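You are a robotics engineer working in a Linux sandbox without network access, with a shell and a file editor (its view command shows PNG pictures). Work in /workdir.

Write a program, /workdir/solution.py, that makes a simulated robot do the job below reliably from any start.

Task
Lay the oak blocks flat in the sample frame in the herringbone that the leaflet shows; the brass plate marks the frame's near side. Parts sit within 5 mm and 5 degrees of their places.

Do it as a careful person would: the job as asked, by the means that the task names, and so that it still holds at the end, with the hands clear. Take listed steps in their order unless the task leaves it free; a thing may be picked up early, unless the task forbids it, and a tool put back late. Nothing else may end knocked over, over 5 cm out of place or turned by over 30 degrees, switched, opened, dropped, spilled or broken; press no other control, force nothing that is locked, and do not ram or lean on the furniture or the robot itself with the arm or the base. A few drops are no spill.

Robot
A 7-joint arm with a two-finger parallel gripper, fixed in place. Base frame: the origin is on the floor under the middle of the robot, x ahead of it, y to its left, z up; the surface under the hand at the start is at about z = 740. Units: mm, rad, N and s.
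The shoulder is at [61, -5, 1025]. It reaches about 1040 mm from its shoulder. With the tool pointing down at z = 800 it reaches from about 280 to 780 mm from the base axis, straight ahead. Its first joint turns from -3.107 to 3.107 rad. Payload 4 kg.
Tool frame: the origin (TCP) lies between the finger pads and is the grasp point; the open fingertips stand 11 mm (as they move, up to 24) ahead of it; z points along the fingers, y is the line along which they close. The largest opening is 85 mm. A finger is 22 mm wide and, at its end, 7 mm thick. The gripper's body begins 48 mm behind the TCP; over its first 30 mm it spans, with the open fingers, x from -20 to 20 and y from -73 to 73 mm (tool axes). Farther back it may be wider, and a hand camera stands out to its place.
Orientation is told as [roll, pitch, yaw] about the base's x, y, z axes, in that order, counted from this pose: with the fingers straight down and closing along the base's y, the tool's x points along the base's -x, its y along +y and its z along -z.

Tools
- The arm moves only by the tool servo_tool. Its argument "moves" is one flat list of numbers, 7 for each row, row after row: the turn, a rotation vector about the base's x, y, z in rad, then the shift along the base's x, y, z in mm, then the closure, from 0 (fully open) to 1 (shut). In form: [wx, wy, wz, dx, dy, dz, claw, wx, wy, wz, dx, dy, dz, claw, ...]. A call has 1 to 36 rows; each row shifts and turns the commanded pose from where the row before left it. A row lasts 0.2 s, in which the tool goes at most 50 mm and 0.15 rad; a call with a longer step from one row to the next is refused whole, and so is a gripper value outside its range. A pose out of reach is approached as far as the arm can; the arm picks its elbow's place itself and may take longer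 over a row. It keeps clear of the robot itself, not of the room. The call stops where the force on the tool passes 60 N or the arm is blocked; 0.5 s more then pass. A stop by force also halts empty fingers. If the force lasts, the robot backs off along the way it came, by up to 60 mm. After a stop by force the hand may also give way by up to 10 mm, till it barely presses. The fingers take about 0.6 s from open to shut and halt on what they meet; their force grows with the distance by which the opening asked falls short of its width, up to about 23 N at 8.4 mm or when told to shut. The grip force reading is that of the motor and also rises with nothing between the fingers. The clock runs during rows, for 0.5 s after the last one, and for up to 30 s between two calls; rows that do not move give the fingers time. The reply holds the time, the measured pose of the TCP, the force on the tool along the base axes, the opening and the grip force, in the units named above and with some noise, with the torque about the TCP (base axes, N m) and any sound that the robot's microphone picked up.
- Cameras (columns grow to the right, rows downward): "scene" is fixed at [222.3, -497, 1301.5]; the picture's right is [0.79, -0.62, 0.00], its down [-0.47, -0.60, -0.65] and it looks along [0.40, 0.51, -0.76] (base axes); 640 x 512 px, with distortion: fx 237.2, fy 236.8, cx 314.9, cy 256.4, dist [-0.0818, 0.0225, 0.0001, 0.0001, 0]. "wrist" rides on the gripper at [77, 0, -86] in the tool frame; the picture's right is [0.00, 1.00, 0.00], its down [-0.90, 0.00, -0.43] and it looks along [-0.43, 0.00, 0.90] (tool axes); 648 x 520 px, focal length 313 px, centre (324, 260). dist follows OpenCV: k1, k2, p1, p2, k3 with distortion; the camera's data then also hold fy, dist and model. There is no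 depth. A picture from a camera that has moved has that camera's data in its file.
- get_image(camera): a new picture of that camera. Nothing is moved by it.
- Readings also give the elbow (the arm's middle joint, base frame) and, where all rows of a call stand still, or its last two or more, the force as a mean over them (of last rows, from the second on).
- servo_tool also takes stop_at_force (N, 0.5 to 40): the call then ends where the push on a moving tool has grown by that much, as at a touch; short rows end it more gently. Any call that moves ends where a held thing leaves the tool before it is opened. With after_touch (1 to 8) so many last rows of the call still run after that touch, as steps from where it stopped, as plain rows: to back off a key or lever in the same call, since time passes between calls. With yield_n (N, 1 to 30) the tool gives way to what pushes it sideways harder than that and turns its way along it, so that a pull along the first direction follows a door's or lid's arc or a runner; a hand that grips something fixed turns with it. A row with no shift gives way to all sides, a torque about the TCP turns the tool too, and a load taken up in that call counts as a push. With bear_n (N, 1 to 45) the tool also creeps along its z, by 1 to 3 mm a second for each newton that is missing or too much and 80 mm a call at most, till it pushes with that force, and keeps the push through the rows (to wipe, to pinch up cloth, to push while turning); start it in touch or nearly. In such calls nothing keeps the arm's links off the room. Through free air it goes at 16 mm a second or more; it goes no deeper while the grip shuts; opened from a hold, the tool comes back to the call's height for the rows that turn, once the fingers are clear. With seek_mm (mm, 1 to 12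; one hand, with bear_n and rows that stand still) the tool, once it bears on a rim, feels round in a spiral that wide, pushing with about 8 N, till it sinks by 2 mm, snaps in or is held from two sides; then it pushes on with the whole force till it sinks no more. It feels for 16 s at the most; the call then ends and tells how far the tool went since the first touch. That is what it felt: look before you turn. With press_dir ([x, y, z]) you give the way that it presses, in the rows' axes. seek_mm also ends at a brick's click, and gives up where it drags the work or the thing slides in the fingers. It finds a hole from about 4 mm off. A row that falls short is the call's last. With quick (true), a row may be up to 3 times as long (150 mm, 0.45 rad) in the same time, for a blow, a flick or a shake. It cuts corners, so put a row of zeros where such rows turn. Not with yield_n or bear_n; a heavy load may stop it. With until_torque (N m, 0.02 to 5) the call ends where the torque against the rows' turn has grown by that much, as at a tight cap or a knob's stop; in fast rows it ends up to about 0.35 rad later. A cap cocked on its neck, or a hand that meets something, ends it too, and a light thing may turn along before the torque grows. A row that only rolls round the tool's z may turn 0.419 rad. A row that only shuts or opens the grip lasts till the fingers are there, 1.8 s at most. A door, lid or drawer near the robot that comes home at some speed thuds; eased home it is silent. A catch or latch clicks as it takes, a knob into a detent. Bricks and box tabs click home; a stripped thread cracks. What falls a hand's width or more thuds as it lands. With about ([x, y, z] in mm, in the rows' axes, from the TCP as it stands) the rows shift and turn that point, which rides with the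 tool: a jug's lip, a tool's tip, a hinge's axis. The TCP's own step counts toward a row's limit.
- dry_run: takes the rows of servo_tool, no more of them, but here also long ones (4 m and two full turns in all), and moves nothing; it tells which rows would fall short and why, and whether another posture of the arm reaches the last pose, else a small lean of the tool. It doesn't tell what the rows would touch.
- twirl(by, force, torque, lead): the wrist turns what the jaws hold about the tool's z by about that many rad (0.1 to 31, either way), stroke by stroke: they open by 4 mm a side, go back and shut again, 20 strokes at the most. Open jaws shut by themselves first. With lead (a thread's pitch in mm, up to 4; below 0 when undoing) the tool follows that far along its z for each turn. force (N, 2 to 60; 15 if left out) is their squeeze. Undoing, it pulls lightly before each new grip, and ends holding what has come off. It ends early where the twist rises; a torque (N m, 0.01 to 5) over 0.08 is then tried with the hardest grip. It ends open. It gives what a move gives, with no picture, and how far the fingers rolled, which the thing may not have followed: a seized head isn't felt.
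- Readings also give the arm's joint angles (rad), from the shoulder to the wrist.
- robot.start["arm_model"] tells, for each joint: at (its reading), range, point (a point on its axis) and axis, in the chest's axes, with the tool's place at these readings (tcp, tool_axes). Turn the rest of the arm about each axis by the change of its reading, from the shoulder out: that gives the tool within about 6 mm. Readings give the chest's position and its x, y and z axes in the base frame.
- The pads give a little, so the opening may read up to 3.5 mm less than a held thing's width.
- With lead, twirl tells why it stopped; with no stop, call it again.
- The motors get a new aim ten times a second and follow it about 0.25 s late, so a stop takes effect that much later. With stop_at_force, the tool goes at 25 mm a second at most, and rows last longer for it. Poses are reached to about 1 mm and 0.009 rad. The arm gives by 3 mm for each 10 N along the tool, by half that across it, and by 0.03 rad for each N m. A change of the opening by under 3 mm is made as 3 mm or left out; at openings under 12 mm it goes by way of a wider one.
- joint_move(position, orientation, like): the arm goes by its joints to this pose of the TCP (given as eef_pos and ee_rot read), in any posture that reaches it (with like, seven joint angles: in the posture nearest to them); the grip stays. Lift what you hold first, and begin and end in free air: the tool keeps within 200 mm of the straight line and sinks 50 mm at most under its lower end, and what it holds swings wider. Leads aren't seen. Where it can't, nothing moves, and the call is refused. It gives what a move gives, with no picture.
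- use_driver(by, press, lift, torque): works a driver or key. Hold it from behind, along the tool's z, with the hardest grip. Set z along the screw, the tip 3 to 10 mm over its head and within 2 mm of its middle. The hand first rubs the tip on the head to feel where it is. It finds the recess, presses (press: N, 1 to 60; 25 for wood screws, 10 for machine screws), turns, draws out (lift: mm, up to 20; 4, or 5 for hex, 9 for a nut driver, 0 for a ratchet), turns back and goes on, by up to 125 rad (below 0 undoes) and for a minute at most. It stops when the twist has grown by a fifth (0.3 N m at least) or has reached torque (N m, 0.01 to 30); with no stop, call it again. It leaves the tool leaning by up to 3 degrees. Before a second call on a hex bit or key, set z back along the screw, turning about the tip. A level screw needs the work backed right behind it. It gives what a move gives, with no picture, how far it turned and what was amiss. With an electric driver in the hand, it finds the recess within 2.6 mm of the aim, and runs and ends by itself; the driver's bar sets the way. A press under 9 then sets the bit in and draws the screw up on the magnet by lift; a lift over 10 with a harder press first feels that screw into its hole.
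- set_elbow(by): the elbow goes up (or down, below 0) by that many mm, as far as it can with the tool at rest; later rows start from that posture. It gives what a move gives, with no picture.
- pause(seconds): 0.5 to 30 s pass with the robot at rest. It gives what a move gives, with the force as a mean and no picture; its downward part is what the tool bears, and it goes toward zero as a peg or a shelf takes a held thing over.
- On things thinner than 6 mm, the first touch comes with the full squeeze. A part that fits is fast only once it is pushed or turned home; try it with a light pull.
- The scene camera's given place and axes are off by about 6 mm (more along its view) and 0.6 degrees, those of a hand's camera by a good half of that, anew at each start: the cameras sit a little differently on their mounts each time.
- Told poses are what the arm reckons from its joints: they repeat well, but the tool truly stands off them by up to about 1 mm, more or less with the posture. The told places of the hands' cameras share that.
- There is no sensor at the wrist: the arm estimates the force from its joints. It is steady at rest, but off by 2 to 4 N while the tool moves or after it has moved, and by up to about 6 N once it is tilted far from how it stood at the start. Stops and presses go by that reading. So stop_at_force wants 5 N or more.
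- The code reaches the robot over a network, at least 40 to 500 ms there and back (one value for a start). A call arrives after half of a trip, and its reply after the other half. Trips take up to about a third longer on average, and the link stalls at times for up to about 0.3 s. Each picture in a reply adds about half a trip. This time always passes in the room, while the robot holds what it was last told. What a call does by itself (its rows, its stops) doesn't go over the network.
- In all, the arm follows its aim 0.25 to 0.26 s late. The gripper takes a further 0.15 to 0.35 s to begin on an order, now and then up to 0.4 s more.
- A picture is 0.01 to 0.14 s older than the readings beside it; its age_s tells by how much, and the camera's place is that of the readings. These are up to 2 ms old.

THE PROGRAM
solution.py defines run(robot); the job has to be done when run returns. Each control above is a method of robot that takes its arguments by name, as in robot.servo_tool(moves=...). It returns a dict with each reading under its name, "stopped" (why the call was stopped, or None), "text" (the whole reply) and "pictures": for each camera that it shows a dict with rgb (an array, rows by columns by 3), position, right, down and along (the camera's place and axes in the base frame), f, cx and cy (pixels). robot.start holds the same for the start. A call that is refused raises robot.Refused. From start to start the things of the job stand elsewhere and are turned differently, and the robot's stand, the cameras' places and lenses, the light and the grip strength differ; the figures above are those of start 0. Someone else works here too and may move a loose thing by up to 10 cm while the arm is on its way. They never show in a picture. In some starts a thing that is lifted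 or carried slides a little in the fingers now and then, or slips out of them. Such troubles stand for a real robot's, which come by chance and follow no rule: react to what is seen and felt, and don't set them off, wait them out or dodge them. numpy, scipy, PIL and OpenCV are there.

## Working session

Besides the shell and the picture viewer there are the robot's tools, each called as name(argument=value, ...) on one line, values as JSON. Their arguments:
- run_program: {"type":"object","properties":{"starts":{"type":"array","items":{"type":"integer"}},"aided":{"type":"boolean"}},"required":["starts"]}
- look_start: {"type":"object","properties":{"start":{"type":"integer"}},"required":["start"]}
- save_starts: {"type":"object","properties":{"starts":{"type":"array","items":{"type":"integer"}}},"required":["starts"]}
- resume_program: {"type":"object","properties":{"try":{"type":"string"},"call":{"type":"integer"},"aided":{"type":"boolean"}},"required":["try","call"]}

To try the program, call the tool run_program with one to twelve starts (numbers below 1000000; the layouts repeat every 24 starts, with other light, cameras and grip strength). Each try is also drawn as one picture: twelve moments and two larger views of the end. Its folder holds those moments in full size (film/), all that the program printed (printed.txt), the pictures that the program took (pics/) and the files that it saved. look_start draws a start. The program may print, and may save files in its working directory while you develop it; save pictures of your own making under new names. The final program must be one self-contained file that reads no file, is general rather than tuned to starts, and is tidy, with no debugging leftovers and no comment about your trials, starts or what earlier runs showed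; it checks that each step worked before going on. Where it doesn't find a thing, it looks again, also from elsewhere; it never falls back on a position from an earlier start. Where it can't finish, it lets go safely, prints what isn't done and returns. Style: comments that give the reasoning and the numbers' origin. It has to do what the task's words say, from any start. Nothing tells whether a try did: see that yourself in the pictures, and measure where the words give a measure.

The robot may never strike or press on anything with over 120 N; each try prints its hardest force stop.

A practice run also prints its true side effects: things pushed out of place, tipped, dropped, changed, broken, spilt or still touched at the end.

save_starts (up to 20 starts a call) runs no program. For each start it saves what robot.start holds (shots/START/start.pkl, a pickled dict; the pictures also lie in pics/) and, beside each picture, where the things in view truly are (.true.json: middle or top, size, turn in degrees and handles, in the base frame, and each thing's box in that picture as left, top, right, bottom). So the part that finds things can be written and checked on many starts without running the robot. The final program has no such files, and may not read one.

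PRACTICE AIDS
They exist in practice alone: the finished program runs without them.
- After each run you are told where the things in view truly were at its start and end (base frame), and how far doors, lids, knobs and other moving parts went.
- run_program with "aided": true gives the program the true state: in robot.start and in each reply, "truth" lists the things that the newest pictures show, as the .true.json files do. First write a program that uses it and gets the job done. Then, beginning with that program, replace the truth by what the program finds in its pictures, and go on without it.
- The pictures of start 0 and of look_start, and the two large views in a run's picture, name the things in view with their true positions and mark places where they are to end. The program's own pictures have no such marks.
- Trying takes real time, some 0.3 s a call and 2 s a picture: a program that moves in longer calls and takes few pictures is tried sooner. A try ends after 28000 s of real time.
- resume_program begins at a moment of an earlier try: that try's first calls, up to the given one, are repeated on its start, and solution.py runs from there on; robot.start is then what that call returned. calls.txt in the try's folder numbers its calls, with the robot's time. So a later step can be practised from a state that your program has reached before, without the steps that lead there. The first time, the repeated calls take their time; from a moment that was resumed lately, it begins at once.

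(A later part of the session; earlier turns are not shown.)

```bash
    board = Pose([0, 0, bench + 5], [[0, cos, -sin], [-1, 0, 0], [0, sin, cos]])
    points = board.world(np.column_stack([sheet, np.zeros(len(sheet))]))

    def likeness(cameras, places):
        total = np.zeros(len(places))
        for camera, grey, clear in cameras:
            index = camera.index(camera.project(spread_out(places, points)))
            seen = clear[index]
            count = seen.sum(1, keepdims=True) + 1e-6
            a, b = (seen * (v - (v * seen).sum(1, keepdims=True) / count)
                    for v in (grey[index], shade))
            total += seen.mean(1) * (a * b).sum(1) / ((length(a) + 50) * (length(b) + 0.1))
        return total

    def prepared(camera, clear):
        return camera, cv2.GaussianBlur(camera.rgb.mean(2), (0, 0), 2), clear

    inside = np.pad(np.ones(np.subtract(scene.shape, 2), bool), 1)
    coarse = functools.partial(likeness, [prepared(scene, inside)])
    places = grid(np.arange(550, 1150, 20), np.arange(-500, 501, 20), np.arange(-0.8, 0.81, 0.16))
    merit = np.concatenate([coarse(part) for part in np.array_split(places, 20)])
    place, merit = evolve(coarse, places[np.argsort(-merit)[:30]], (12, 12, 0.08), rng, brood=200)
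    if merit < 0.45:
        return None
    fine = functools.partial(likeness, [prepared(view, view.clear) for view in views])
    near = place + rng.uniform(-1, 1, (300, 3)) * (35, 35, 0.06)
    closer, merit = evolve(fine, near, (6, 6, 0.03), rng, rounds=5, keep=10, brood=100)
    x, y, yaw = closer if merit > 0.25 else place
    board = Pose([x, y, 0], turn(UP * yaw)) @ board
    return Box(board.world([0, LEAFLET_SIZE[1] / 2, -LEAFLET_SIZE[2] / 2]), board.axes,
               LEAFLET_SIZE, "paper")


def patches(view, mask, height):
    """For each patch of the mask: its pixels laid on a level, and its area there."""
    mask = cv2.morphologyEx(mask.astype(np.uint8), cv2.MORPH_OPEN, np.ones((5, 5), np.uint8))
    count, labels = cv2.connectedComponents(mask[::2, ::2])
    for label in range(1, count):
        points = view.on_level(np.argwhere(labels == label)[:, ::-1] * 2.0, height)
        depth = view.eye.local(points)[:, 2]
        area = 4 * (depth ** 3).sum() / view.focal.prod() / (view.eye.centre[2] - height)
        yield points, area


def find_frame(views, others, bench, rng):
    """The frame: a dark rim with bench round it and brass amid its near side."""
    rim, _, first, second = edge_points(FRAME_SIZE, 14)
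    upper = (first + second)[:, 2] > 0
    rim, outward = rim[upper] + UP * (bench + FRAME_SIZE[2] / 2), (first + second)[upper] - UP
    plate = grid(np.arange(-32, 33, 8), [-89.5], [bench + FRAME_SIZE[2]])
    probes = ((rim - 6 * outward, "frame", 1), (plate, "brass", 0.5),
              (rim + 8 * outward, "wood", -0.5), (rim + 25 * outward, "frame", -0.5))

    def likeness(places):
        total = np.zeros(len(places))
        for points, material, weight in probes:
            found = seen = 0
            for view in views:
                index = view.index(view.project(spread_out(places, points)))
                found += (view.share[material][index] * view.clear[index]).sum(1)
                seen += view.clear[index].sum(1)
            total += weight * found / np.maximum(seen, 0.6 * len(points))
        return total

    yaws, places = np.arange(0, 2 * np.pi, 0.08), []
    for view in views:
        mask = (view.share["brass"] > 0.5) & view.clear & ~view.cover(others, 4)
        for points, area in patches(view, mask, bench + FRAME_SIZE[2]):
            if 300 < area < 4000:
                x, y, _ = points.mean(0)
                places.append(np.column_stack([x - 89.5 * np.sin(yaws), y + 89.5 * np.cos(yaws), yaws]))
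    if not places:
        return None
    (x, y, yaw), merit = evolve(likeness, np.vstack(places), (8, 8, 0.05), rng, brood=150)
    if merit < 0.7:
        return None
    frame = Box([x, y, bench + FRAME_SIZE[2] / 2], turn(UP * yaw), FRAME_SIZE, "frame")
    fit(views, [frame, brass_plate(frame)], [], (10, 10, 0, 0, 0, 0.1), (10, 7, 5, 3))
    return frame


def unexplained(view, shade, known):
    """The pixels of that shade which no known block or print accounts for."""
    accounted = view.cover([thing for thing in known if thing.shade != "frame"], 3)
    return (view.share[shade] > 0.5) & view.clear & ~accounted


def colour_support(views, block, known):
    """How a block's place agrees with the colours.

    Gives how much of its top is in sight, the share of its seen faces that has
    its shade, and the share of a band round it into which that shade spills.
    """
    others = [thing for thing in known if thing is not block]
    points, normals, _ = face_points(block.size, 7)
    points, normals = block.world(points), normals @ block.axes.T
    sight, filled, seen, spilt, band = 0.0, 0.0, 1e-6, 0, 1
    for view in views:
        eye, index = view.eye.centre, view.index(view.project(points))
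        facing = np.maximum((unit(eye - points) * normals).sum(1), 0)
        weights = facing * view.clear[index]
        if not weights.any():
            continue
        for other in others:
            weights = weights * (other.hit(eye, points - eye) > 0.99)
        sight = max(sight, weights.sum() / facing.sum())
        filled += weights @ view.share[block.shade][index]
        seen += weights.sum()
        grown = Box(block.centre, block.axes, np.add(block.size, (16, 16, 0)), block.shade)
        ring = view.cover([grown]) & ~view.cover([block], 2) & view.clear
        spilt += (ring & unexplained(view, block.shade, others)).sum()
        band += ring.sum()
    return sight, filled / seen, spilt / band


class Evidence:
    """What one view says for or against a block of one shade at any pose."""

    WAYS = 8    # edge directions told apart

    def __init__(self, view, shade, known):
        self.view = view
        rows, columns = view.shape
        rays = view.rays(grid(np.arange(0, rows, 2.0), np.arange(0, columns, 2.0))[:, ::-1] + 0.5)
        depth, same = np.full(len(rays), np.inf), np.zeros(len(rays), bool)
        for thing in known:
            where = np.flatnonzero(view.cover([thing], 1)[::2, ::2])
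            entry = thing.hit(view.eye.centre, rays[where])
            nearer = entry < depth[where]
            depth[where[nearer]] = entry[nearer]
            same[where[nearer]] = thing.shade in (shade, "paper")
        self.depth, same = (a.reshape((rows + 1) // 2, -1).repeat(2, 0).repeat(2, 1)[:rows, :columns]
                            for a in (depth, same))
        # The right colour speaks for a block unless a known thing explains it.
        same = cv2.dilate(same.astype(np.uint8), np.ones((5, 5), np.uint8)) > 0
        colour = 2 * view.share[shade] - 1
        self.colour = cv2.GaussianBlur(np.where(same, np.minimum(colour, 0), colour) * view.clear,
                                       (0, 0), 2)
        log = np.log(cv2.GaussianBlur(view.rgb, (0, 0), 1.0) + 20)
        across, down = (cv2.Sobel(log, cv2.CV_32F, k, 1 - k) / 8 for k in (1, 0))
        self.edges = np.zeros((self.WAYS, rows, columns), np.float32)
        explained = np.zeros(self.edges.shape, np.uint8)
        for thing in known:
            _, pixels, normals, _ = visible_edges(view, thing, known)
            for pixel, normal, way in zip(pixels, normals, self.way(normals)):
                ends = (pixel + np.outer((-5, 5), normal[::-1] * (1, -1))).round().astype(int)
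                for k in (way - 1, way, (way + 1) % self.WAYS):
                    cv2.line(explained[k], ends[0].tolist(), ends[1].tolist(), 1, 5)
        for k, angle in enumerate(np.arange(self.WAYS) * np.pi / self.WAYS):
            cos, sin = np.float32(np.cos(angle)), np.float32(np.sin(angle))
            step = np.abs(across * cos + down * sin) - np.abs(down * cos - across * sin)
            # Grain changes by up to 2 % a pixel, an edge by 6 % or more.
            edge = ramp(step.max(2), 0.02, 0.06) * view.clear * np.where(explained[k], 0.3, 1)
            self.edges[k] = cv2.GaussianBlur(edge, (0, 0), 2)

    def way(self, normals):
        angle = np.arctan2(normals[..., 1], normals[..., 0])
        return np.round(angle * self.WAYS / np.pi).astype(int) % self.WAYS

    def score(self, centres, axes, size):
        """Matching area in mm2, with 8 mm2 more for each mm of matching edge."""
        view, eye = self.view, self.view.eye
        eyes = np.einsum("ni,nij->nj", eye.centre - centres, axes)

        def look(points):
            world = centres[:, None] + points @ axes.transpose(0, 2, 1)
            pixels = view.project(world)
            index = view.index(pixels)
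            return pixels, index, (world - eye.centre) @ eye.axes[:, 2] < self.depth[index] + 4

        def facing(points, normals):
            return (eyes @ normals.T - (points * normals).sum(1)) / length(eyes)[:, None]

        points, normals, areas = face_points(size, 10)
        _, index, seen = look(points)
        total = (self.colour[index] * seen * np.maximum(facing(points, normals), 0)) @ areas
        points, ways, first, second = edge_points(size, 10)
        pixels, index, seen = look(points)
        seen &= np.maximum(facing(points, first), facing(points, second)) > 0
        way = self.way((look(points + ways)[0] - pixels)[..., ::-1] * (1, -1))
        return total + 8 * 10 * ((self.edges[(way, *index)] - 0.15) * seen).sum(1)


def search_block(evidence, kind, seeds, known, bench, rng, tumbled):
    """The likeliest pose of a block near the seed points, and its score.

    It lies flat on the bench or, if `tumbled`, any way up on whatever is there.
    """
    shade, size = kind
    hull = np.vstack([SIGNS * size / 2, edge_points(size, 8)[0], face_points(size, 14)[0]])
    origin = seeds.mean(0) - (200, 200, 0)
    ticks = np.arange(0, 400, 2.0)
    ground = height_under(origin + grid(ticks, ticks, [0]), known if tumbled else [], bench)
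    # Shrunk by 2 mm, so that a pose that is nearly right still fits its hole.
    ground = cv2.erode(ground.reshape(len(ticks), -1), np.ones((3, 3), np.uint8))

    def poses(genes):
        axes = Rotation.from_euler("ZYX", genes[:, 2:]).as_matrix()
        points = hull @ axes.transpose(0, 2, 1)
        cells = (points[..., :2] + genes[:, None, :2] - origin[:2]) / 2 + 0.5
        cells = np.clip(cells, 0, len(ticks) - 1).astype(int)
        rest = (ground[cells[..., 0], cells[..., 1]] - points[..., 2]).max(1)
        return np.column_stack([genes[:, :2], rest]), axes

    def score(genes):
        parts = (poses(part) for part in np.array_split(genes, len(genes) // 500 + 1))
        return np.concatenate([sum(e.score(*part, size) for e in evidence) for part in parts])

    # Genes: x, y, yaw, pitch, roll. Each family starts from one way of lying:
    # flat, aslant, on a long side, on an end.
    families = [(0, 0, 0, 0)]
    if tumbled:
        families += [(0, 0, 0.3, 0.1), (0, 0, 0.1, 0.5), (0, 0, 0.3, 0.5),
                     (0, np.pi / 2, 0.15, 0.2), (np.pi / 2, 0, 0.1, 0)]
    found = []
    for pitch, roll, pitch_doubt, roll_doubt in families:
        count = 2500 if tumbled else 300
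        genes = rng.normal(size=(count, 5)) * (10, 10, 10, pitch_doubt, roll_doubt)
        genes[:, 3:] += pitch, roll
        genes[:, :2] += (seeds[rng.choice(len(seeds), count), :2] + seeds.mean(0)[:2]) / 2
        genes[::2, :2] += rng.normal(size=(count // 2, 2)) * size[0] / 5
        spread = (6, 6, 0.2, pitch_doubt / 2, roll_doubt / 2)
        best, merit = evolve(score, genes, spread, rng, rounds=10 if tumbled else 6,
                             keep=count // 50, brood=count // 5)
        centres, axes = poses(best[None])
        found.append((merit, Box(centres[0], axes[0], size, shade)))
    return max(found, key=lambda pair: pair[0])


E
cat > parts/p4.py <<'E'
# ------------------------------------------------------------------ the arm

def tip_ahead(opening):
    """How far the fingertips stand ahead of the TCP; they swing on links."""
    return np.interp(opening, (0, 20, 39, 50, 60, 85), (24, 24, 22.6, 21, 19.1, 11))


def gripper_parts(opening):
    """Boxes round the fingers, their links and the palm, in the hand's axes."""
    tip, gap = -tip_ahead(opening), opening / 2
    spans = [((-20, 20), (-45, 45), (48, 78)), ((-38, 38), (-42, 42), (70, 150))]
    for side in (-1, 1):
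        spans += [((-11, 11), (side * gap, side * (gap + 7)), (tip, tip + 14)),
                  ((-11, 11), (side * gap, side * (gap + 13)), (tip + 14, tip + 38)),
                  ((-19, 19), (side * (gap - 3), side * (gap + 32)), (tip + 38, tip + 55)),
                  ((-20, 20), (side * min(gap - 3, 15), side * 73), (tip + 50, 78))]
    return [Box(np.mean(span, 1), np.eye(3), np.ptp(span, axis=1), "hand") for span in spans]


E
cat >> dev.py <<'E'
import types,sys,time
np.set_printoptions(precision=2,suppress=True,linewidth=200)
def build():
    src=''.join(open(f).read() for f in sorted(glob.glob('parts/p*.py')))
    open('sol_dev.py','w').write(src)
    import importlib,sol_dev;return sol_dev
def hand_of(S,r): return S.Pose(r['eef_pos'],S.Rotation.from_euler('xyz',r['ee_rot']).as_matrix())
def tbox(S,t):
    if 'frame' in t['name']: return S.Box([*t['centre'][:2],754.5],S.turn(S.UP*np.radians(t['yaw'])),S.FRAME_SIZE,'frame')
    n=t['name'].split();return S.Box(t['centre'],S.turn(S.UP*np.radians(t['yaw'])),S.block_size({'square':1,'short':2,'long':3}[n[0]]),n[1])
def draw(S,v,boxes,others=None,k=1,mask=True):
    im=(255*(v.rgb/255).clip(0,1)**.8).astype('u1')
    if mask:
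        c,_=cv2.findContours(v.clear.astype('u1'),cv2.RETR_LIST,cv2.CHAIN_APPROX_SIMPLE);cv2.drawContours(im,c,-1,(0,0,255),1)
    im=cv2.resize(im,None,fx=k,fy=k,interpolation=cv2.INTER_CUBIC)
    for b in boxes:
        _,px,_,_=S.visible_edges(v,b,boxes if others is None else others)
        for p in px: cv2.circle(im,tuple(((p+.5)*k-.5).round().astype(int).tolist()),1,(0,255,0),-1)
    return im
E
cat > t.py <<'E'
from dev import *
S=build();rng=np.random.default_rng(0)
ims=[];out={}
for s in (1,2,16,19):
    D=pickle.load(open(f'runs/007_start{s}/data.pkl','rb'));t0=time.time()
    rig=S.Rig();rig.balance([d['pic'] for d in D[:6]])
    V=[S.View(d['pic'],rig,hand_of(S,d['reply']),d['reply']['width']) for d in D[:9]]
    lf=S.find_leaflet(S.Camera(start(s)['pictures']['scene']),V[:6],740,rng);t1=time.time()
    fr=S.find_frame(V[:6],[lf] if lf else [],740,rng);t2=time.time()
    print(s,lf and (lf.centre,np.degrees(lf.yaw)),fr.centre,np.degrees(fr.yaw))
    B=[tbox(S,t) for t in truth(s) if 'block' in t['name']];B0=[b.at(b) for b in B];T0=[v.told.centre for v in V]
    S.calibrate(rig,V,fr,B);print(' t',t1-t0,t2-t1,time.time()-t2)
    print(' mount',rig.mount.centre,S.turn_of(rig.mount.axes)*1000,fr.centre,np.degrees(fr.yaw),'blocks err',np.mean([b.centre-a.centre for a,b in zip(B0,B)],0),np.std([b.centre-a.centre for a,b in zip(B0,B)],0))
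    print(np.array([v.told.centre-t for v,t in zip(V,T0)]).T)
    out[s]=(rig,V,fr,B,lf)
    if s in(2,16): ims+=[draw(S,V[i],B+[fr,S.brass_plate(fr)]+([lf] if lf else []),B) for i in (2,8)]+[(np.dstack([V[2].share[k] for k in('smoked','pale','frame')])*255).astype('u1')]
pickle.dump(out,open('cal.pkl','wb'))
mont(ims,'pics/a.png',3,scale=.85)
E
python t.py
```

```text
1 (array([929.13,  41.83, 871.6 ]), np.float64(-91.20930012086829)) [469.1  -52.48 754.5 ] -39.27644050698199
 t 1.7839922904968262 0.20566844940185547 0.9401845932006836
 mount [ 1.31  0.75 -0.42] [2.72 1.22 5.02] [469.74 -52.53 754.5 ] -38.478435717350486 blocks err [ 0.63 -0.07  0.  ] [0.74 0.36 0.  ]
[[ 0.04 -0.15 -0.3  -0.02  0.19 -0.13 -0.08  0.27  0.2 ]
 [ 0.2   0.08 -0.17  0.16 -0.1  -0.21  0.04  0.11 -0.11]
 [ 0.11  0.07  0.06  0.11  0.2   0.1  -0.24 -0.03 -0.22]]
2 None [424.37  -7.05 754.5 ] 17.147490794197548
 t 1.4118938446044922 0.18078303337097168 0.90802001953125
 mount [ 1.69  3.76 -3.89] [-1.06 -2.15 -0.28] [422.59  -8.99 754.5 ] 17.169761100823553 blocks err [-0.65 -0.44  0.  ] [0.42 0.47 0.  ]
[[-0.11  0.04  0.1  -0.07 -0.05 -0.08 -0.01  0.19 -0.01]
 [-0.33 -0.01  0.14 -0.22  0.09  0.32 -0.22  0.16  0.08]
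 [ 0.17  0.08  0.11 -0.02  0.08  0.19 -0.17 -0.11 -0.11]]
16 (array([833.26,  36.29, 871.6 ]), np.float64(-87.90209444953659)) [566.05  57.26 754.5 ] -88.70468821280228
 t 1.6544995307922363 0.1878523826599121 0.961167573928833
 mount [2.4  0.2  3.52] [ 0.55 -4.08 -1.95] [565.78  57.81 754.5 ] -88.57555489219499 blocks err [-0.19 -0.74  0.  ] [0.42 0.53 0.  ]
[[-0.02  0.08  0.11 -0.05 -0.05  0.03  0.01  0.05 -0.16]
 [-0.24  0.01  0.05  0.03 -0.07  0.16 -0.15  0.11  0.1 ]
 [ 0.07  0.12 -0.02  0.12  0.08  0.11 -0.14 -0.19 -0.04]]
19 (array([849.83,  47.36, 871.6 ]), np.float64(-86.03546521777056)) [403.77  68.99 754.5 ] 162.31217224426734
 t 1.9003102779388428 0.20370054244995117 0.9834167957305908
 mount [ 1.37  2.53 -1.74] [-3.32 -1.3   4.44] [402.34  71.37 754.5 ] 162.01552313303475 blocks err [0.84 0.03 0.  ] [0.27 0.31 0.  ]
[[ 0.06  0.11  0.16 -0.05 -0.05  0.02  0.11 -0.06 -0.3 ]
 [-0.32  0.01  0.01  0.01 -0.05  0.06 -0.06  0.13  0.21]
 [ 0.1   0.02  0.03  0.1   0.    0.05 -0.04  0.01 -0.15]]
```

View /workdir/pics/a.png

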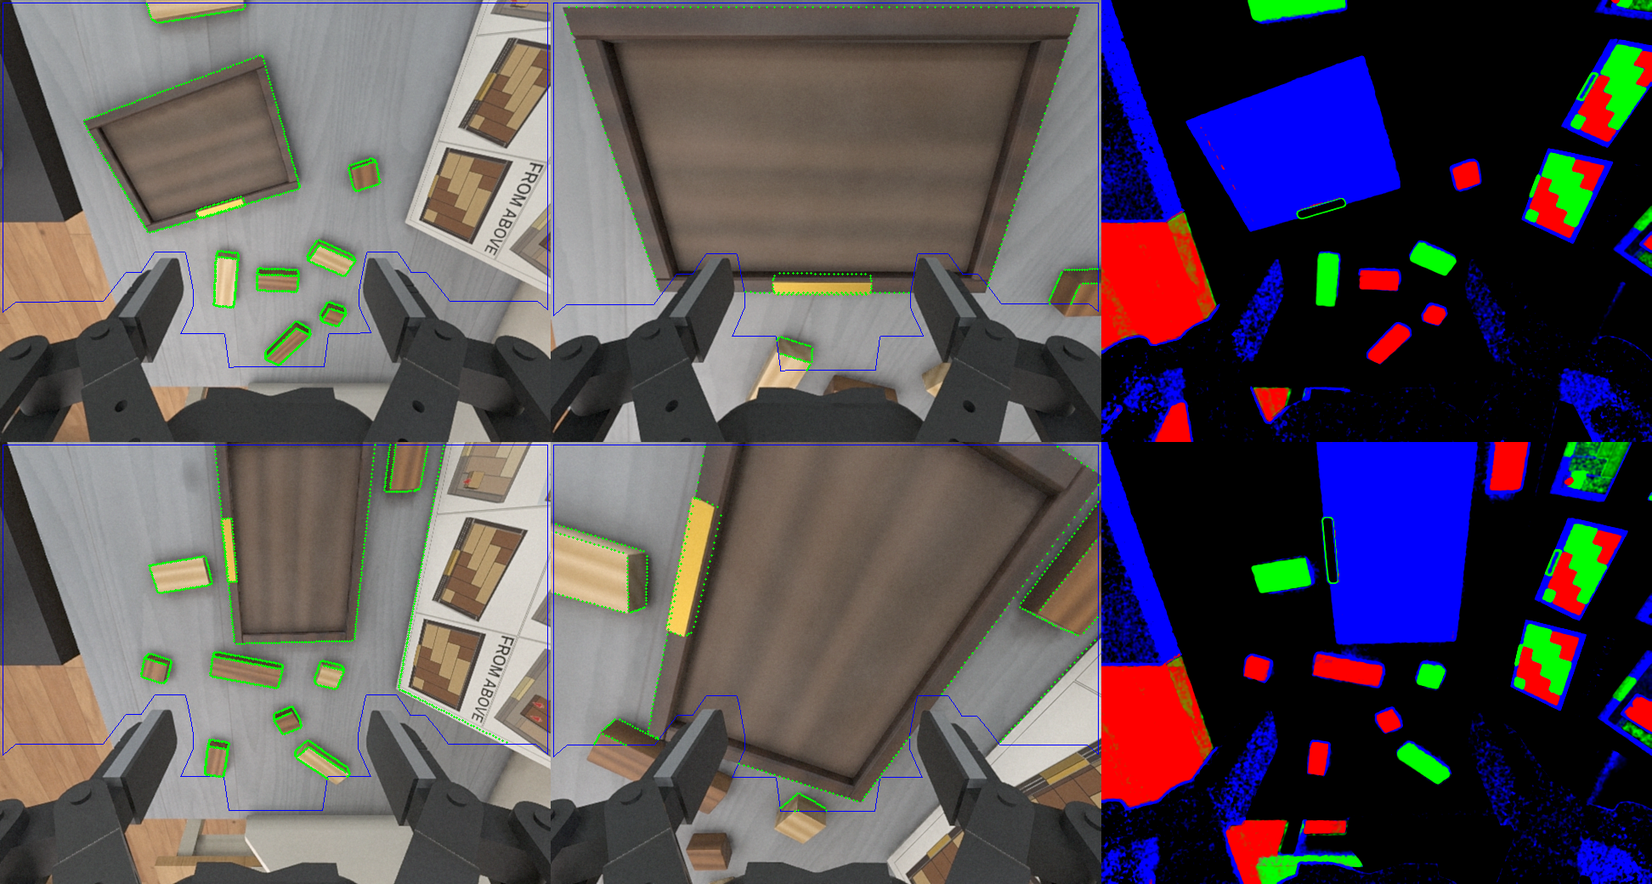

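```bash
cd /workdir && ls && cat parts/p1.py
```

```text
aided.py
cal.pkl
dev.py
mont.py
parts
pics
runs
shots
sol_dev.py
solution.py
start0
summ.py
t.py
"""Lay eleven oak blocks in the sample frame in the leaflet's herringbone.

Frame and blocks are boxes of known size, so they are measured by fitting such
boxes to the hand camera's pictures. Each block is taken by its top few
millimetres, measured again in the fingers against the frame, lowered where
there is most play, slid up to its neighbours and let go. What to do next is
always decided from where the blocks were last seen, so one that was moved,
has slipped or has hung up is just found again and dealt with where it lies.

Units are mm, rad and N. The hand's axes are those that ee_rot turns: x away
from the camera, y along the closing fingers, z from the TCP up to the wrist.
"""
import functools
import itertools
from collections import namedtuple

import cv2
import numpy as np
from scipy.spatial.transform import Rotation

# ---------------------------------------------------------------- the parts

BENCH_GUESS = 740.0                  # from the job's text; a touch refines it
CELL = 40.0                          # the pattern's pitch; blocks are 1 mm less
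THICK = 20.0                         # of a block
BEVEL = 0.8                          # on a block's edges
FRAME_SIZE = (269.0, 189.0, 29.0)    # outside
WELL = np.array([120.5, 80.5])       # half the room between the frame's walls
FLOOR = 18.0                         # the frame's floor above the bench
LEAFLET_SIZE = (420.0, 297.0, 8.0)   # A3 on a board
LEAFLET_SLOPE = np.radians(60)

# The leaflet's view from above as 6 x 4 cells, counted from the near left
# corner with the brass plate nearest. `step` is the leaflet's step. Within a
# step the order leaves each block an open side or the low rim beside it as
# long as that is possible. `pack` is the way (x, y) that a block is slid to
# save the little play for later ones; 0 centres one that closes its line.
Slot = namedtuple("Slot", "step shade column row columns rows pack")
PATTERN = (
    Slot(2, "smoked", 0, 2, 1, 2, (-1, 1)),
    Slot(2, "smoked", 1, 3, 1, 1, (-1, 1)),
    Slot(2, "pale", 2, 3, 3, 1, (-1, 1)),
    Slot(2, "smoked", 5, 1, 1, 3, (1, 1)),
    Slot(3, "smoked", 4, 0, 1, 3, (1, 0)),
    Slot(3, "pale", 1, 2, 3, 1, (0, 1)),
    Slot(3, "smoked", 3, 0, 1, 2, (1, 0)),
    Slot(3, "pale", 0, 1, 3, 1, (0, 1)),
    Slot(4, "smoked", 2, 0, 1, 1, (1, 0)),
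    Slot(4, "pale", 0, 0, 2, 1, (0, 0)),
    Slot(4, "pale", 5, 0, 1, 1, (0, 0)),
)

# ----------------------------------------------------------------- geometry

UP = np.array([0.0, 0.0, 1.0])
SIGNS = np.array(list(itertools.product((-1.0, 1.0), repeat=3)))


def turn(vector):
    return Rotation.from_rotvec(vector).as_matrix()


def turn_of(matrix):
    return Rotation.from_matrix(matrix).as_rotvec()


def length(vectors):
    return np.linalg.norm(vectors, axis=-1)


def unit(vectors):
    return vectors / np.maximum(length(vectors), 1e-9)[..., None]


def wrap(angle, period=2 * np.pi):
    return (angle + period / 2) % period - period / 2


def swing(start, end):
    """The shortest rotation vector from one direction to another."""
    axis = np.cross(start, end)
    return unit(axis) * np.arctan2(length(axis), start @ end)


class Pose:
    """A place and three axes (columns) in the base frame."""

    def __init__(self, centre, axes):
        self.centre = np.array(centre, float)
        self.axes = np.array(axes, float)

    def local(self, points):
        return (points - self.centre) @ self.axes

    def world(self, points):
        return self.centre + np.asarray(points, float) @ self.axes.T

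    def __matmul__(self, other):
        return Pose(self.world(other.centre), self.axes @ other.axes)

    def inverse(self):
        return Pose(-self.centre @ self.axes, self.axes.T)

    def shifted(self, shift):
        return Pose(self.centre + shift, self.axes)

    def put(self, pose):
        self.centre, self.axes = pose.centre.copy(), pose.axes.copy()

    def move(self, shift, rotation, pivot):
        matrix = turn(rotation)
        self.centre = pivot + matrix @ (self.centre - pivot) + shift
        self.axes = matrix @ self.axes

    @property
    def yaw(self):
        return np.arctan2(self.axes[1, 0], self.axes[0, 0])

    @property
    def tilt(self):
        return np.arccos(min(1.0, abs(self.axes[2, 2])))


class Box(Pose):
    """A thing or a part of one; `shade` tells what it looks like."""

    def __init__(self, centre, axes, size, shade):
        super().__init__(centre, axes)
        self.size = tuple(size)
        self.half = np.array(size) / 2
        self.shade = shade

    def at(self, pose):
        return Box(pose.centre, pose.axes, self.size, self.shade)

    def part(self, centre, size, shade):
        return Box(self.world(centre), self.axes, size, shade)

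    @property
    def kind(self):
        return self.shade, self.size

    @property
    def corners(self):
        return self.world(SIGNS * self.half)

    def distance(self, points):
        """From the surface; below 0 inside."""
        beyond = np.abs(self.local(points)) - self.half
        return length(np.maximum(beyond, 0)) + np.minimum(beyond.max(-1), 0)

    def hit(self, origins, rays):
        """The multiple of each ray at which it enters the box, else inf."""
        along = rays @ self.axes
        along = np.where(np.abs(along) < 1e-9, 1e-9, along)
        middle, spread = -self.local(origins) / along, self.half / np.abs(along)
        enter, leave = (middle - spread).max(-1), (middle + spread).min(-1)
        return np.where((enter < leave) & (leave > 0), enter, np.inf)


def block_size(cells):
    return cells * CELL - 1, CELL - 1, THICK


def kind_of(slot):
    return slot.shade, block_size(slot.columns * slot.rows)


def name_of(kind):
    shade, size = kind
    return f"{('square', 'short', 'long')[int(size[0] // CELL)]} {shade} block"


def slot_pose(slot):
    """In the frame's axes. Pale grain runs along the frame, smoked across."""
    return Pose([CELL * (slot.column + slot.columns / 2 - 3),
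                 CELL * (slot.row + slot.rows / 2 - 2),
                 FLOOR + THICK / 2 - FRAME_SIZE[2] / 2],
                turn(UP * (np.pi / 2 if slot.shade == "smoked" else 0)))


def frame_parts(frame):
    """The floor and the four walls."""
    long, wide, high = FRAME_SIZE
    wall = long / 2 - WELL[0]
    parts = [frame.part([0, 0, (FLOOR - high) / 2], (long, wide, FLOOR), "frame")]
    for side in (-1, 1):
        x, y = side * (WELL + wall / 2)
        parts.append(frame.part([x, 0, 0], (wall, wide, high), "frame"))
        parts.append(frame.part([0, y, 0], (long, wall, high), "frame"))
    return parts


def brass_plate(frame):
    """It is folded over the middle of the near wall, 1 mm proud of it."""
    return frame.part([0, -89.5, 9.5], (80.0, 12.0, 12.0), "brass")


def height_under(points, things, bench):
    """The top of whatever lies at the points' x and y."""
    sky = bench + 500
    origins = np.array(points, float)
    origins[..., 2] = sky
    height = np.full(origins.shape[:-1], bench)
    for thing in things:
        height = np.maximum(height, sky - thing.hit(origins, -UP))
    return height


@functools.lru_cache(maxsize=None)
def edge_points(size, pitch):
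    """Points along a box's edges, with the edge's way and its faces' normals."""
    half, axes, rows = np.array(size) / 2, np.eye(3), []
    for k, s, t in itertools.product(range(3), (-1, 1), (-1, 1)):
        first, second = s * axes[k - 1], t * axes[k - 2]
        count = max(2, round(size[k] / pitch))
        for share in (np.arange(count) + 0.5) / count * 2 - 1:
            point = (first + second) * half + axes[k] * share * (half[k] - 1.5)
            rows.append((point, axes[k], first, second))
    return tuple(np.array(column) for column in zip(*rows))


@functools.lru_cache(maxsize=None)
def face_points(size, pitch):
    """Points over a box's faces, with their normals and the area of each."""
    half, axes, rows = np.array(size) / 2, np.eye(3), []
    counts = [max(2, round(side / pitch)) for side in size]
    ticks = [((np.arange(n) + 0.5) / n * 2 - 1) * h for n, h in zip(counts, half)]
    for k, s in itertools.product(range(3), (-1, 1)):
        area = size[k - 1] * size[k - 2] / counts[k - 1] / counts[k - 2]
        for a, b in itertools.product(ticks[k - 1], ticks[k - 2]):
            point = s * half[k] * axes[k] + a * axes[k - 1] + b * axes[k - 2]
            rows.append((point, s * axes[k], area))
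    return tuple(np.array(column) for column in zip(*rows))
```

```bash
cd /workdir && cat parts/p2.py
```

```text
# ----------------------------------------------------------------- pictures

def ramp(value, low, high):
    """0 at `low`, 1 at `high`, straight between."""
    return np.clip((value - low) / (high - low), 0, 1)


def tones(rgb):
    """Log brightness, log red over green and log green over blue.

    The two ratios hardly change with shadow; 6 grey levels calm dark noise.
    """
    log = np.log(np.maximum(rgb, 0) + 6)
    return log.mean(-1), log[..., 0] - log[..., 1], log[..., 1] - log[..., 2]


def sample(image, pixels):
    """Bilinear values at an (n, m, 2) array of pixels."""
    pixels = pixels.astype(np.float32)
    return cv2.remap(image, pixels[..., 0], pixels[..., 1], cv2.INTER_LINEAR,
                     borderMode=cv2.BORDER_REPLICATE)


class Rig:
    """What is learnt about the set-up: bench, camera mount and colour cast."""

    def __init__(self):
        self.bench = BENCH_GUESS
        self.mount = Pose(np.zeros(3), np.eye(3))
        self.gains = np.ones(3, np.float32)

    def balance(self, pictures):
        """Make the bench, the commonest nearly grey surface, exactly grey."""
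        rgb = np.vstack([p["rgb"][::4, ::4].reshape(-1, 3) for p in pictures]).astype(float)
        _, red, yellow = tones(rgb)
        rgb = rgb[(np.hypot(red, yellow) < 0.25) & (rgb.mean(1) > 70)]
        self.gains = (1 / np.median(rgb / rgb.mean(1, keepdims=True), 0)).astype(np.float32)


class Camera:
    """The geometry of one picture."""

    def __init__(self, picture, mount=None):
        self.told = Pose(picture["position"],
                         np.column_stack([picture[k] for k in ("right", "down", "along")]))
        self.mount = mount
        self.focal = np.array([picture["f"], picture.get("fy", picture["f"])])
        self.middle = np.array([picture["cx"], picture["cy"]])
        self.radial = picture.get("dist")
        self.rgb = picture["rgb"].astype(np.float32)
        self.shape = self.rgb.shape[:2]

    @property
    def eye(self):
        return self.told @ self.mount if self.mount else self.told

    def project(self, points):
        seen = self.eye.local(points)
        flat = seen[..., :2] / np.maximum(seen[..., 2:], 1)
        if self.radial is not None:
            square = np.minimum((flat ** 2).sum(-1, keepdims=True), 9)
            flat = flat * (1 + self.radial[0] * square + self.radial[1] * square ** 2)
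        return flat * self.focal + self.middle

    def rays(self, pixels):
        """One unit deep; for the hand camera, whose lens does not distort."""
        flat = (pixels - self.middle) / self.focal
        return np.concatenate([flat, np.ones_like(flat[..., :1])], -1) @ self.eye.axes.T

    def on_level(self, pixels, height):
        rays, eye = self.rays(pixels), self.eye.centre
        return eye + rays * (height - eye[2]) / np.minimum(rays[..., 2:], -1e-3)

    def index(self, pixels):
        """Row and column; what lies outside lands on the picture's border."""
        return (np.clip(pixels[..., 1] + 0.5, 0, self.shape[0] - 1).astype(int),
                np.clip(pixels[..., 0] + 0.5, 0, self.shape[1] - 1).astype(int))

    def cover(self, boxes, margin=0):
        """The pixels that the boxes cover, widened by `margin` pixels."""
        mask = np.zeros(self.shape, np.uint8)
        for box in boxes:
            points = np.vstack([box.corners, box.world(edge_points(box.size, 30)[0])])
            points = points[self.eye.local(points)[:, 2] > 10]
            if len(points) > 2:
                pixels = self.project(points).round().astype(np.int32)
                cv2.fillConvexPoly(mask, cv2.convexHull(pixels), 1)
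        return cv2.dilate(mask, np.ones((2 * margin + 1,) * 2, np.uint8)) > 0


class View(Camera):
    """A picture of the hand camera, with its pixels sorted by material."""

    def __init__(self, picture, rig, hand, opening):
        super().__init__(picture, rig.mount)
        self.rgb *= rig.gains
        self.clear = ~self.cover([part.at(hand @ part) for part in gripper_parts(opening)], 8)
        self.clear[:3] = self.clear[-3:] = self.clear[:, :3] = self.clear[:, -3:] = False
        light, red, yellow = tones(cv2.GaussianBlur(self.rgb, (0, 0), 1.0))
        # Exposure follows the subject, so brightness is taken against the bench.
        grey = self.clear & (np.hypot(red, yellow) < 0.06) & (light > np.log(70))
        light -= np.median(light[grey]) if grey.sum() > 2000 else np.log(140)
        # Typical (light, red, yellow): pale oak (0.1, 0.19, 0.33), smoked oak
        # (-0.4, 0.36, 0.36), frame (-0.6, 0.18, 0.16), brass (-0.2, 0.24, 0.9).
        brass = ramp(yellow - red, 0.3, 0.42)
        smoked = ramp(red, 0.23, 0.29) * ramp(yellow - red, 0.16, 0.1)
        pale = (ramp(yellow, 0.12, 0.22) * ramp(red, 0.05, 0.11) * (1 - smoked) * (1 - brass)
                * ramp(yellow - red + 0.15 * light, -0.02, 0.04))
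        wood = ramp(red + 0.08 * np.clip(-light, 0, 0.8), 0.06, 0.11)
        self.share = {"pale": pale, "smoked": smoked, "brass": brass, "wood": wood,
                      "frame": wood * ramp(light, -0.15, -0.3) * (1 - smoked) * (1 - pale)}


# --------------------------------------------------- fitting boxes to edges

Edges = namedtuple("Edges", "points slopes misses weights")


def visible_edges(view, box, others):
    """Edge points in plain sight, their pixels, outward normals and weights."""
    is_block = box.shade in ("pale", "smoked")
    points, ways, first, second = edge_points(box.size, 2.5 if is_block else 4)
    eye = view.eye.centre
    sight = box.local(eye) - points
    facing = np.array([(unit(sight) * normal).sum(1) for normal in (first, second)])
    outline = (facing > 0).sum(0) == 1
    # An edge between two seen faces counts on blocks only, only round the
    # bright top, and only where the side shows 4 pixels wide or more.
    top = box.axes[2]
    crease = (is_block & (np.maximum(first @ top, second @ top) > 0.7)
              & (facing.min(0) * THICK * view.focal[0] / length(sight) > 4))
    side = np.where((first @ top < second @ top)[:, None], first - second, second - first)
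    out = unit(np.cross(ways, sight))
    out *= np.sign((out * np.where(outline[:, None], first + second, side)).sum(1))[:, None]
    if is_block:
        cut = np.minimum(np.abs((first * out).sum(1)), np.abs((second * out).sum(1)))
        points = points - BEVEL * np.where(outline[:, None], out * cut[:, None],
                                           (first + second) / 2)
    # Creases are rounded and lower edges lie in shadow: both count less.
    weights = np.where(outline & ((first + second) @ top > -0.5), 1.0, 0.3)
    points, ways, out = box.world(points), ways @ box.axes.T, out @ box.axes.T
    pixels = view.project(points)
    keep = (outline | crease) & view.clear[view.index(pixels)]
    for other in others:
        if other is not box and keep.any():
            keep &= other.hit(eye, points - eye) > 1 - 2 / length(sight)
    normals = unit(view.project(points + ways) - pixels)[:, ::-1] * (1, -1)
    normals *= np.sign((normals * (view.project(points + out) - pixels)).sum(1))[:, None]
    return points[keep], pixels[keep], normals[keep], weights[keep]


def find_edges(view, box, others, reach):
    """Look up to `reach` mm across each expected edge for the real one.

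    Gives the points, how many pixels each moves per mm of shift, by how many
    pixels each misses, and weights that are 0 where no edge was found.
    """
    points, pixels, normals, weights = visible_edges(view, box, others)
    if not len(points):
        return Edges(points, points, weights, weights)
    slopes = np.column_stack([((view.project(points + axis * 0.1) - pixels) * normals).sum(1)
                              for axis in np.eye(3)]) / 0.1
    span = np.maximum(reach * length(slopes), 2.0)[:, None]
    steps = np.arange(-np.ceil(span.max()) - 3, np.ceil(span.max()) + 3.1, 0.5)
    line = pixels[:, None] + steps[:, None] * normals[:, None]
    along = (normals[:, ::-1] * (1, -1))[:, None]
    rgb = np.mean([sample(view.rgb, line + k * along) for k in range(-2, 3)], 0)
    rgb = cv2.GaussianBlur(rgb, (7, 1), 1.2)
    change = np.gradient(rgb, 0.5, axis=1)
    # Changes of hue count more than those of brightness, which shadows make.
    bright = change.mean(-1)
    strength = np.sqrt(bright ** 2 + 3 * ((change - bright[..., None]) ** 2).sum(-1))
    inner, outer = tones(np.roll(rgb, 3, 1)), tones(np.roll(rgb, -3, 1))
    darker, greyer, bluer = (a - b for a, b in zip(inner, outer))
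    # Going outward, the material's own colour has to end at its edge.
    sense = {"pale": np.maximum(darker / 0.15, bluer / 0.1),
             "smoked": np.maximum(darker / 0.15, greyer / 0.07),
             "brass": bluer / 0.2,
             "frame": np.maximum(-darker / 0.4, greyer / 0.05) * (outer[1] < 0.08)}[box.shade]
    own = np.roll(sample(view.share["wood" if box.shade == "frame" else box.shade], line), 5, 1)
    peak = (strength >= np.roll(strength, 1, 1)) & (strength > np.roll(strength, -1, 1))
    merit = (np.sqrt(strength) * ramp(sense, 0.2, 1) * (0.4 + 0.6 * own) * peak
             * (np.abs(steps) <= span) * np.exp(-0.7 * (steps / span) ** 2))
    rows, best = np.arange(len(points)), np.clip(merit.argmax(1), 1, len(steps) - 2)
    before, top, after = (strength[rows, best + k] for k in (-1, 0, 1))
    fraction = np.clip((after - before) / np.maximum(2 * (2 * top - before - after), 1e-6), -1, 1)
    return Edges(points, slopes, steps[best] + 0.5 * fraction,
                 weights * ramp(merit[rows, best], 0.7, 2.2))


def trust(edges, reach):
    """Least-squares weights that fade out for stray edges (Cauchy's).

    Errors run along an edge, so a point counts as good to a pixel only.
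    """
    scale = np.maximum(0.35 * reach * length(edges.slopes), 0.6)
    return edges.weights / (1 + (edges.misses / scale) ** 2)


def levers(edges, pivot, axes):
    """Pixels per shift along, and per turn about, the given axes."""
    return np.hstack([edges.slopes @ axes, np.cross(edges.points - pivot, edges.slopes) @ axes])


def fit(views, boxes, others, doubt, reaches=(5, 3, 2, 1.2, 1.2), axes=np.eye(3)):
    """Move the boxes, as one body, onto the edges in the views.

    `doubt` is how far their pose may be off: three shifts and three turns.
    """
    doubt, total = np.array(doubt, float), np.zeros(6)
    for reach in reaches:
        pivot = boxes[0].centre
        normal, right = np.eye(6), -total
        for view, box in itertools.product(views, boxes):
            edges = find_edges(view, box, others, reach)
            rows = levers(edges, pivot, axes) * doubt
            weighted = rows.T * trust(edges, reach)
            normal, right = normal + weighted @ rows, right + weighted @ edges.misses
        step = np.linalg.solve(normal, right)
        total = total + step
        for box in boxes:
            box.move(axes @ (step * doubt)[:3], axes @ (step * doubt)[3:], pivot)


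def edge_support(views, boxes, others):
    """The share of the expected edges that show within a millimetre or so."""
    found = expected = 0.0
    for view, box in itertools.product(views, boxes):
        edges = find_edges(view, box, others, 1.5)
        weights = visible_edges(view, box, others)[3]
        near = np.abs(edges.misses) < np.maximum(1.3, 0.9 * length(edges.slopes))
        found += weights[near & (edges.weights > 0.2 * weights)].sum()
        expected += weights.sum()
    return found / max(expected, 8)


def calibrate(rig, views, frame, blocks):
    """Find the camera's true seat, so that all views agree on all things.

    Unknown are the seat (off by some 3 mm and 0.006 rad), each thing's place
    on the bench and the arm's own error (under 1 mm) at each view.
    """
    bodies = [[frame, brass_plate(frame)]] + [[block] for block in blocks]
    doubt = np.array([4] * 3 + [0.01] * 3 + [10, 10, 0.2] * len(bodies) + [0.15] * 3 * len(views))
    total = np.zeros(len(doubt))
    for reach in (7, 5, 3, 2, 1.2, 1.2):
        normal, right = np.eye(len(doubt)), -total
        for (v, view), (b, body) in itertools.product(enumerate(views), enumerate(bodies)):
            for box in body:
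                edges = find_edges(view, box, blocks + [frame] * (b > 0), reach)
                rows = np.zeros((len(edges.points), len(doubt) // 3, 3))
                rows[:, :2] = -levers(edges, view.eye.centre, view.eye.axes).reshape(-1, 2, 3)
                rows[:, 2 + b] = levers(edges, body[0].centre, np.eye(3))[:, (0, 1, 5)]
                rows[:, 2 + len(bodies) + v] = -edges.slopes
                rows = rows.reshape(-1, len(doubt)) * doubt
                weighted = rows.T * trust(edges, reach)
                normal, right = normal + weighted @ rows, right + weighted @ edges.misses
        step = np.linalg.solve(normal, right)
        total = total + step
        step = (step * doubt).reshape(-1, 3)
        rig.mount.put(rig.mount @ Pose(step[0], turn(step[1])))
        for body, (x, y, angle) in zip(bodies, step[2:]):
            pivot = body[0].centre
            for box in body:
                box.move([x, y, 0], UP * angle, pivot)
        for view, shift in zip(views, step[2 + len(bodies):]):
            view.told = view.told.shifted(shift)
```

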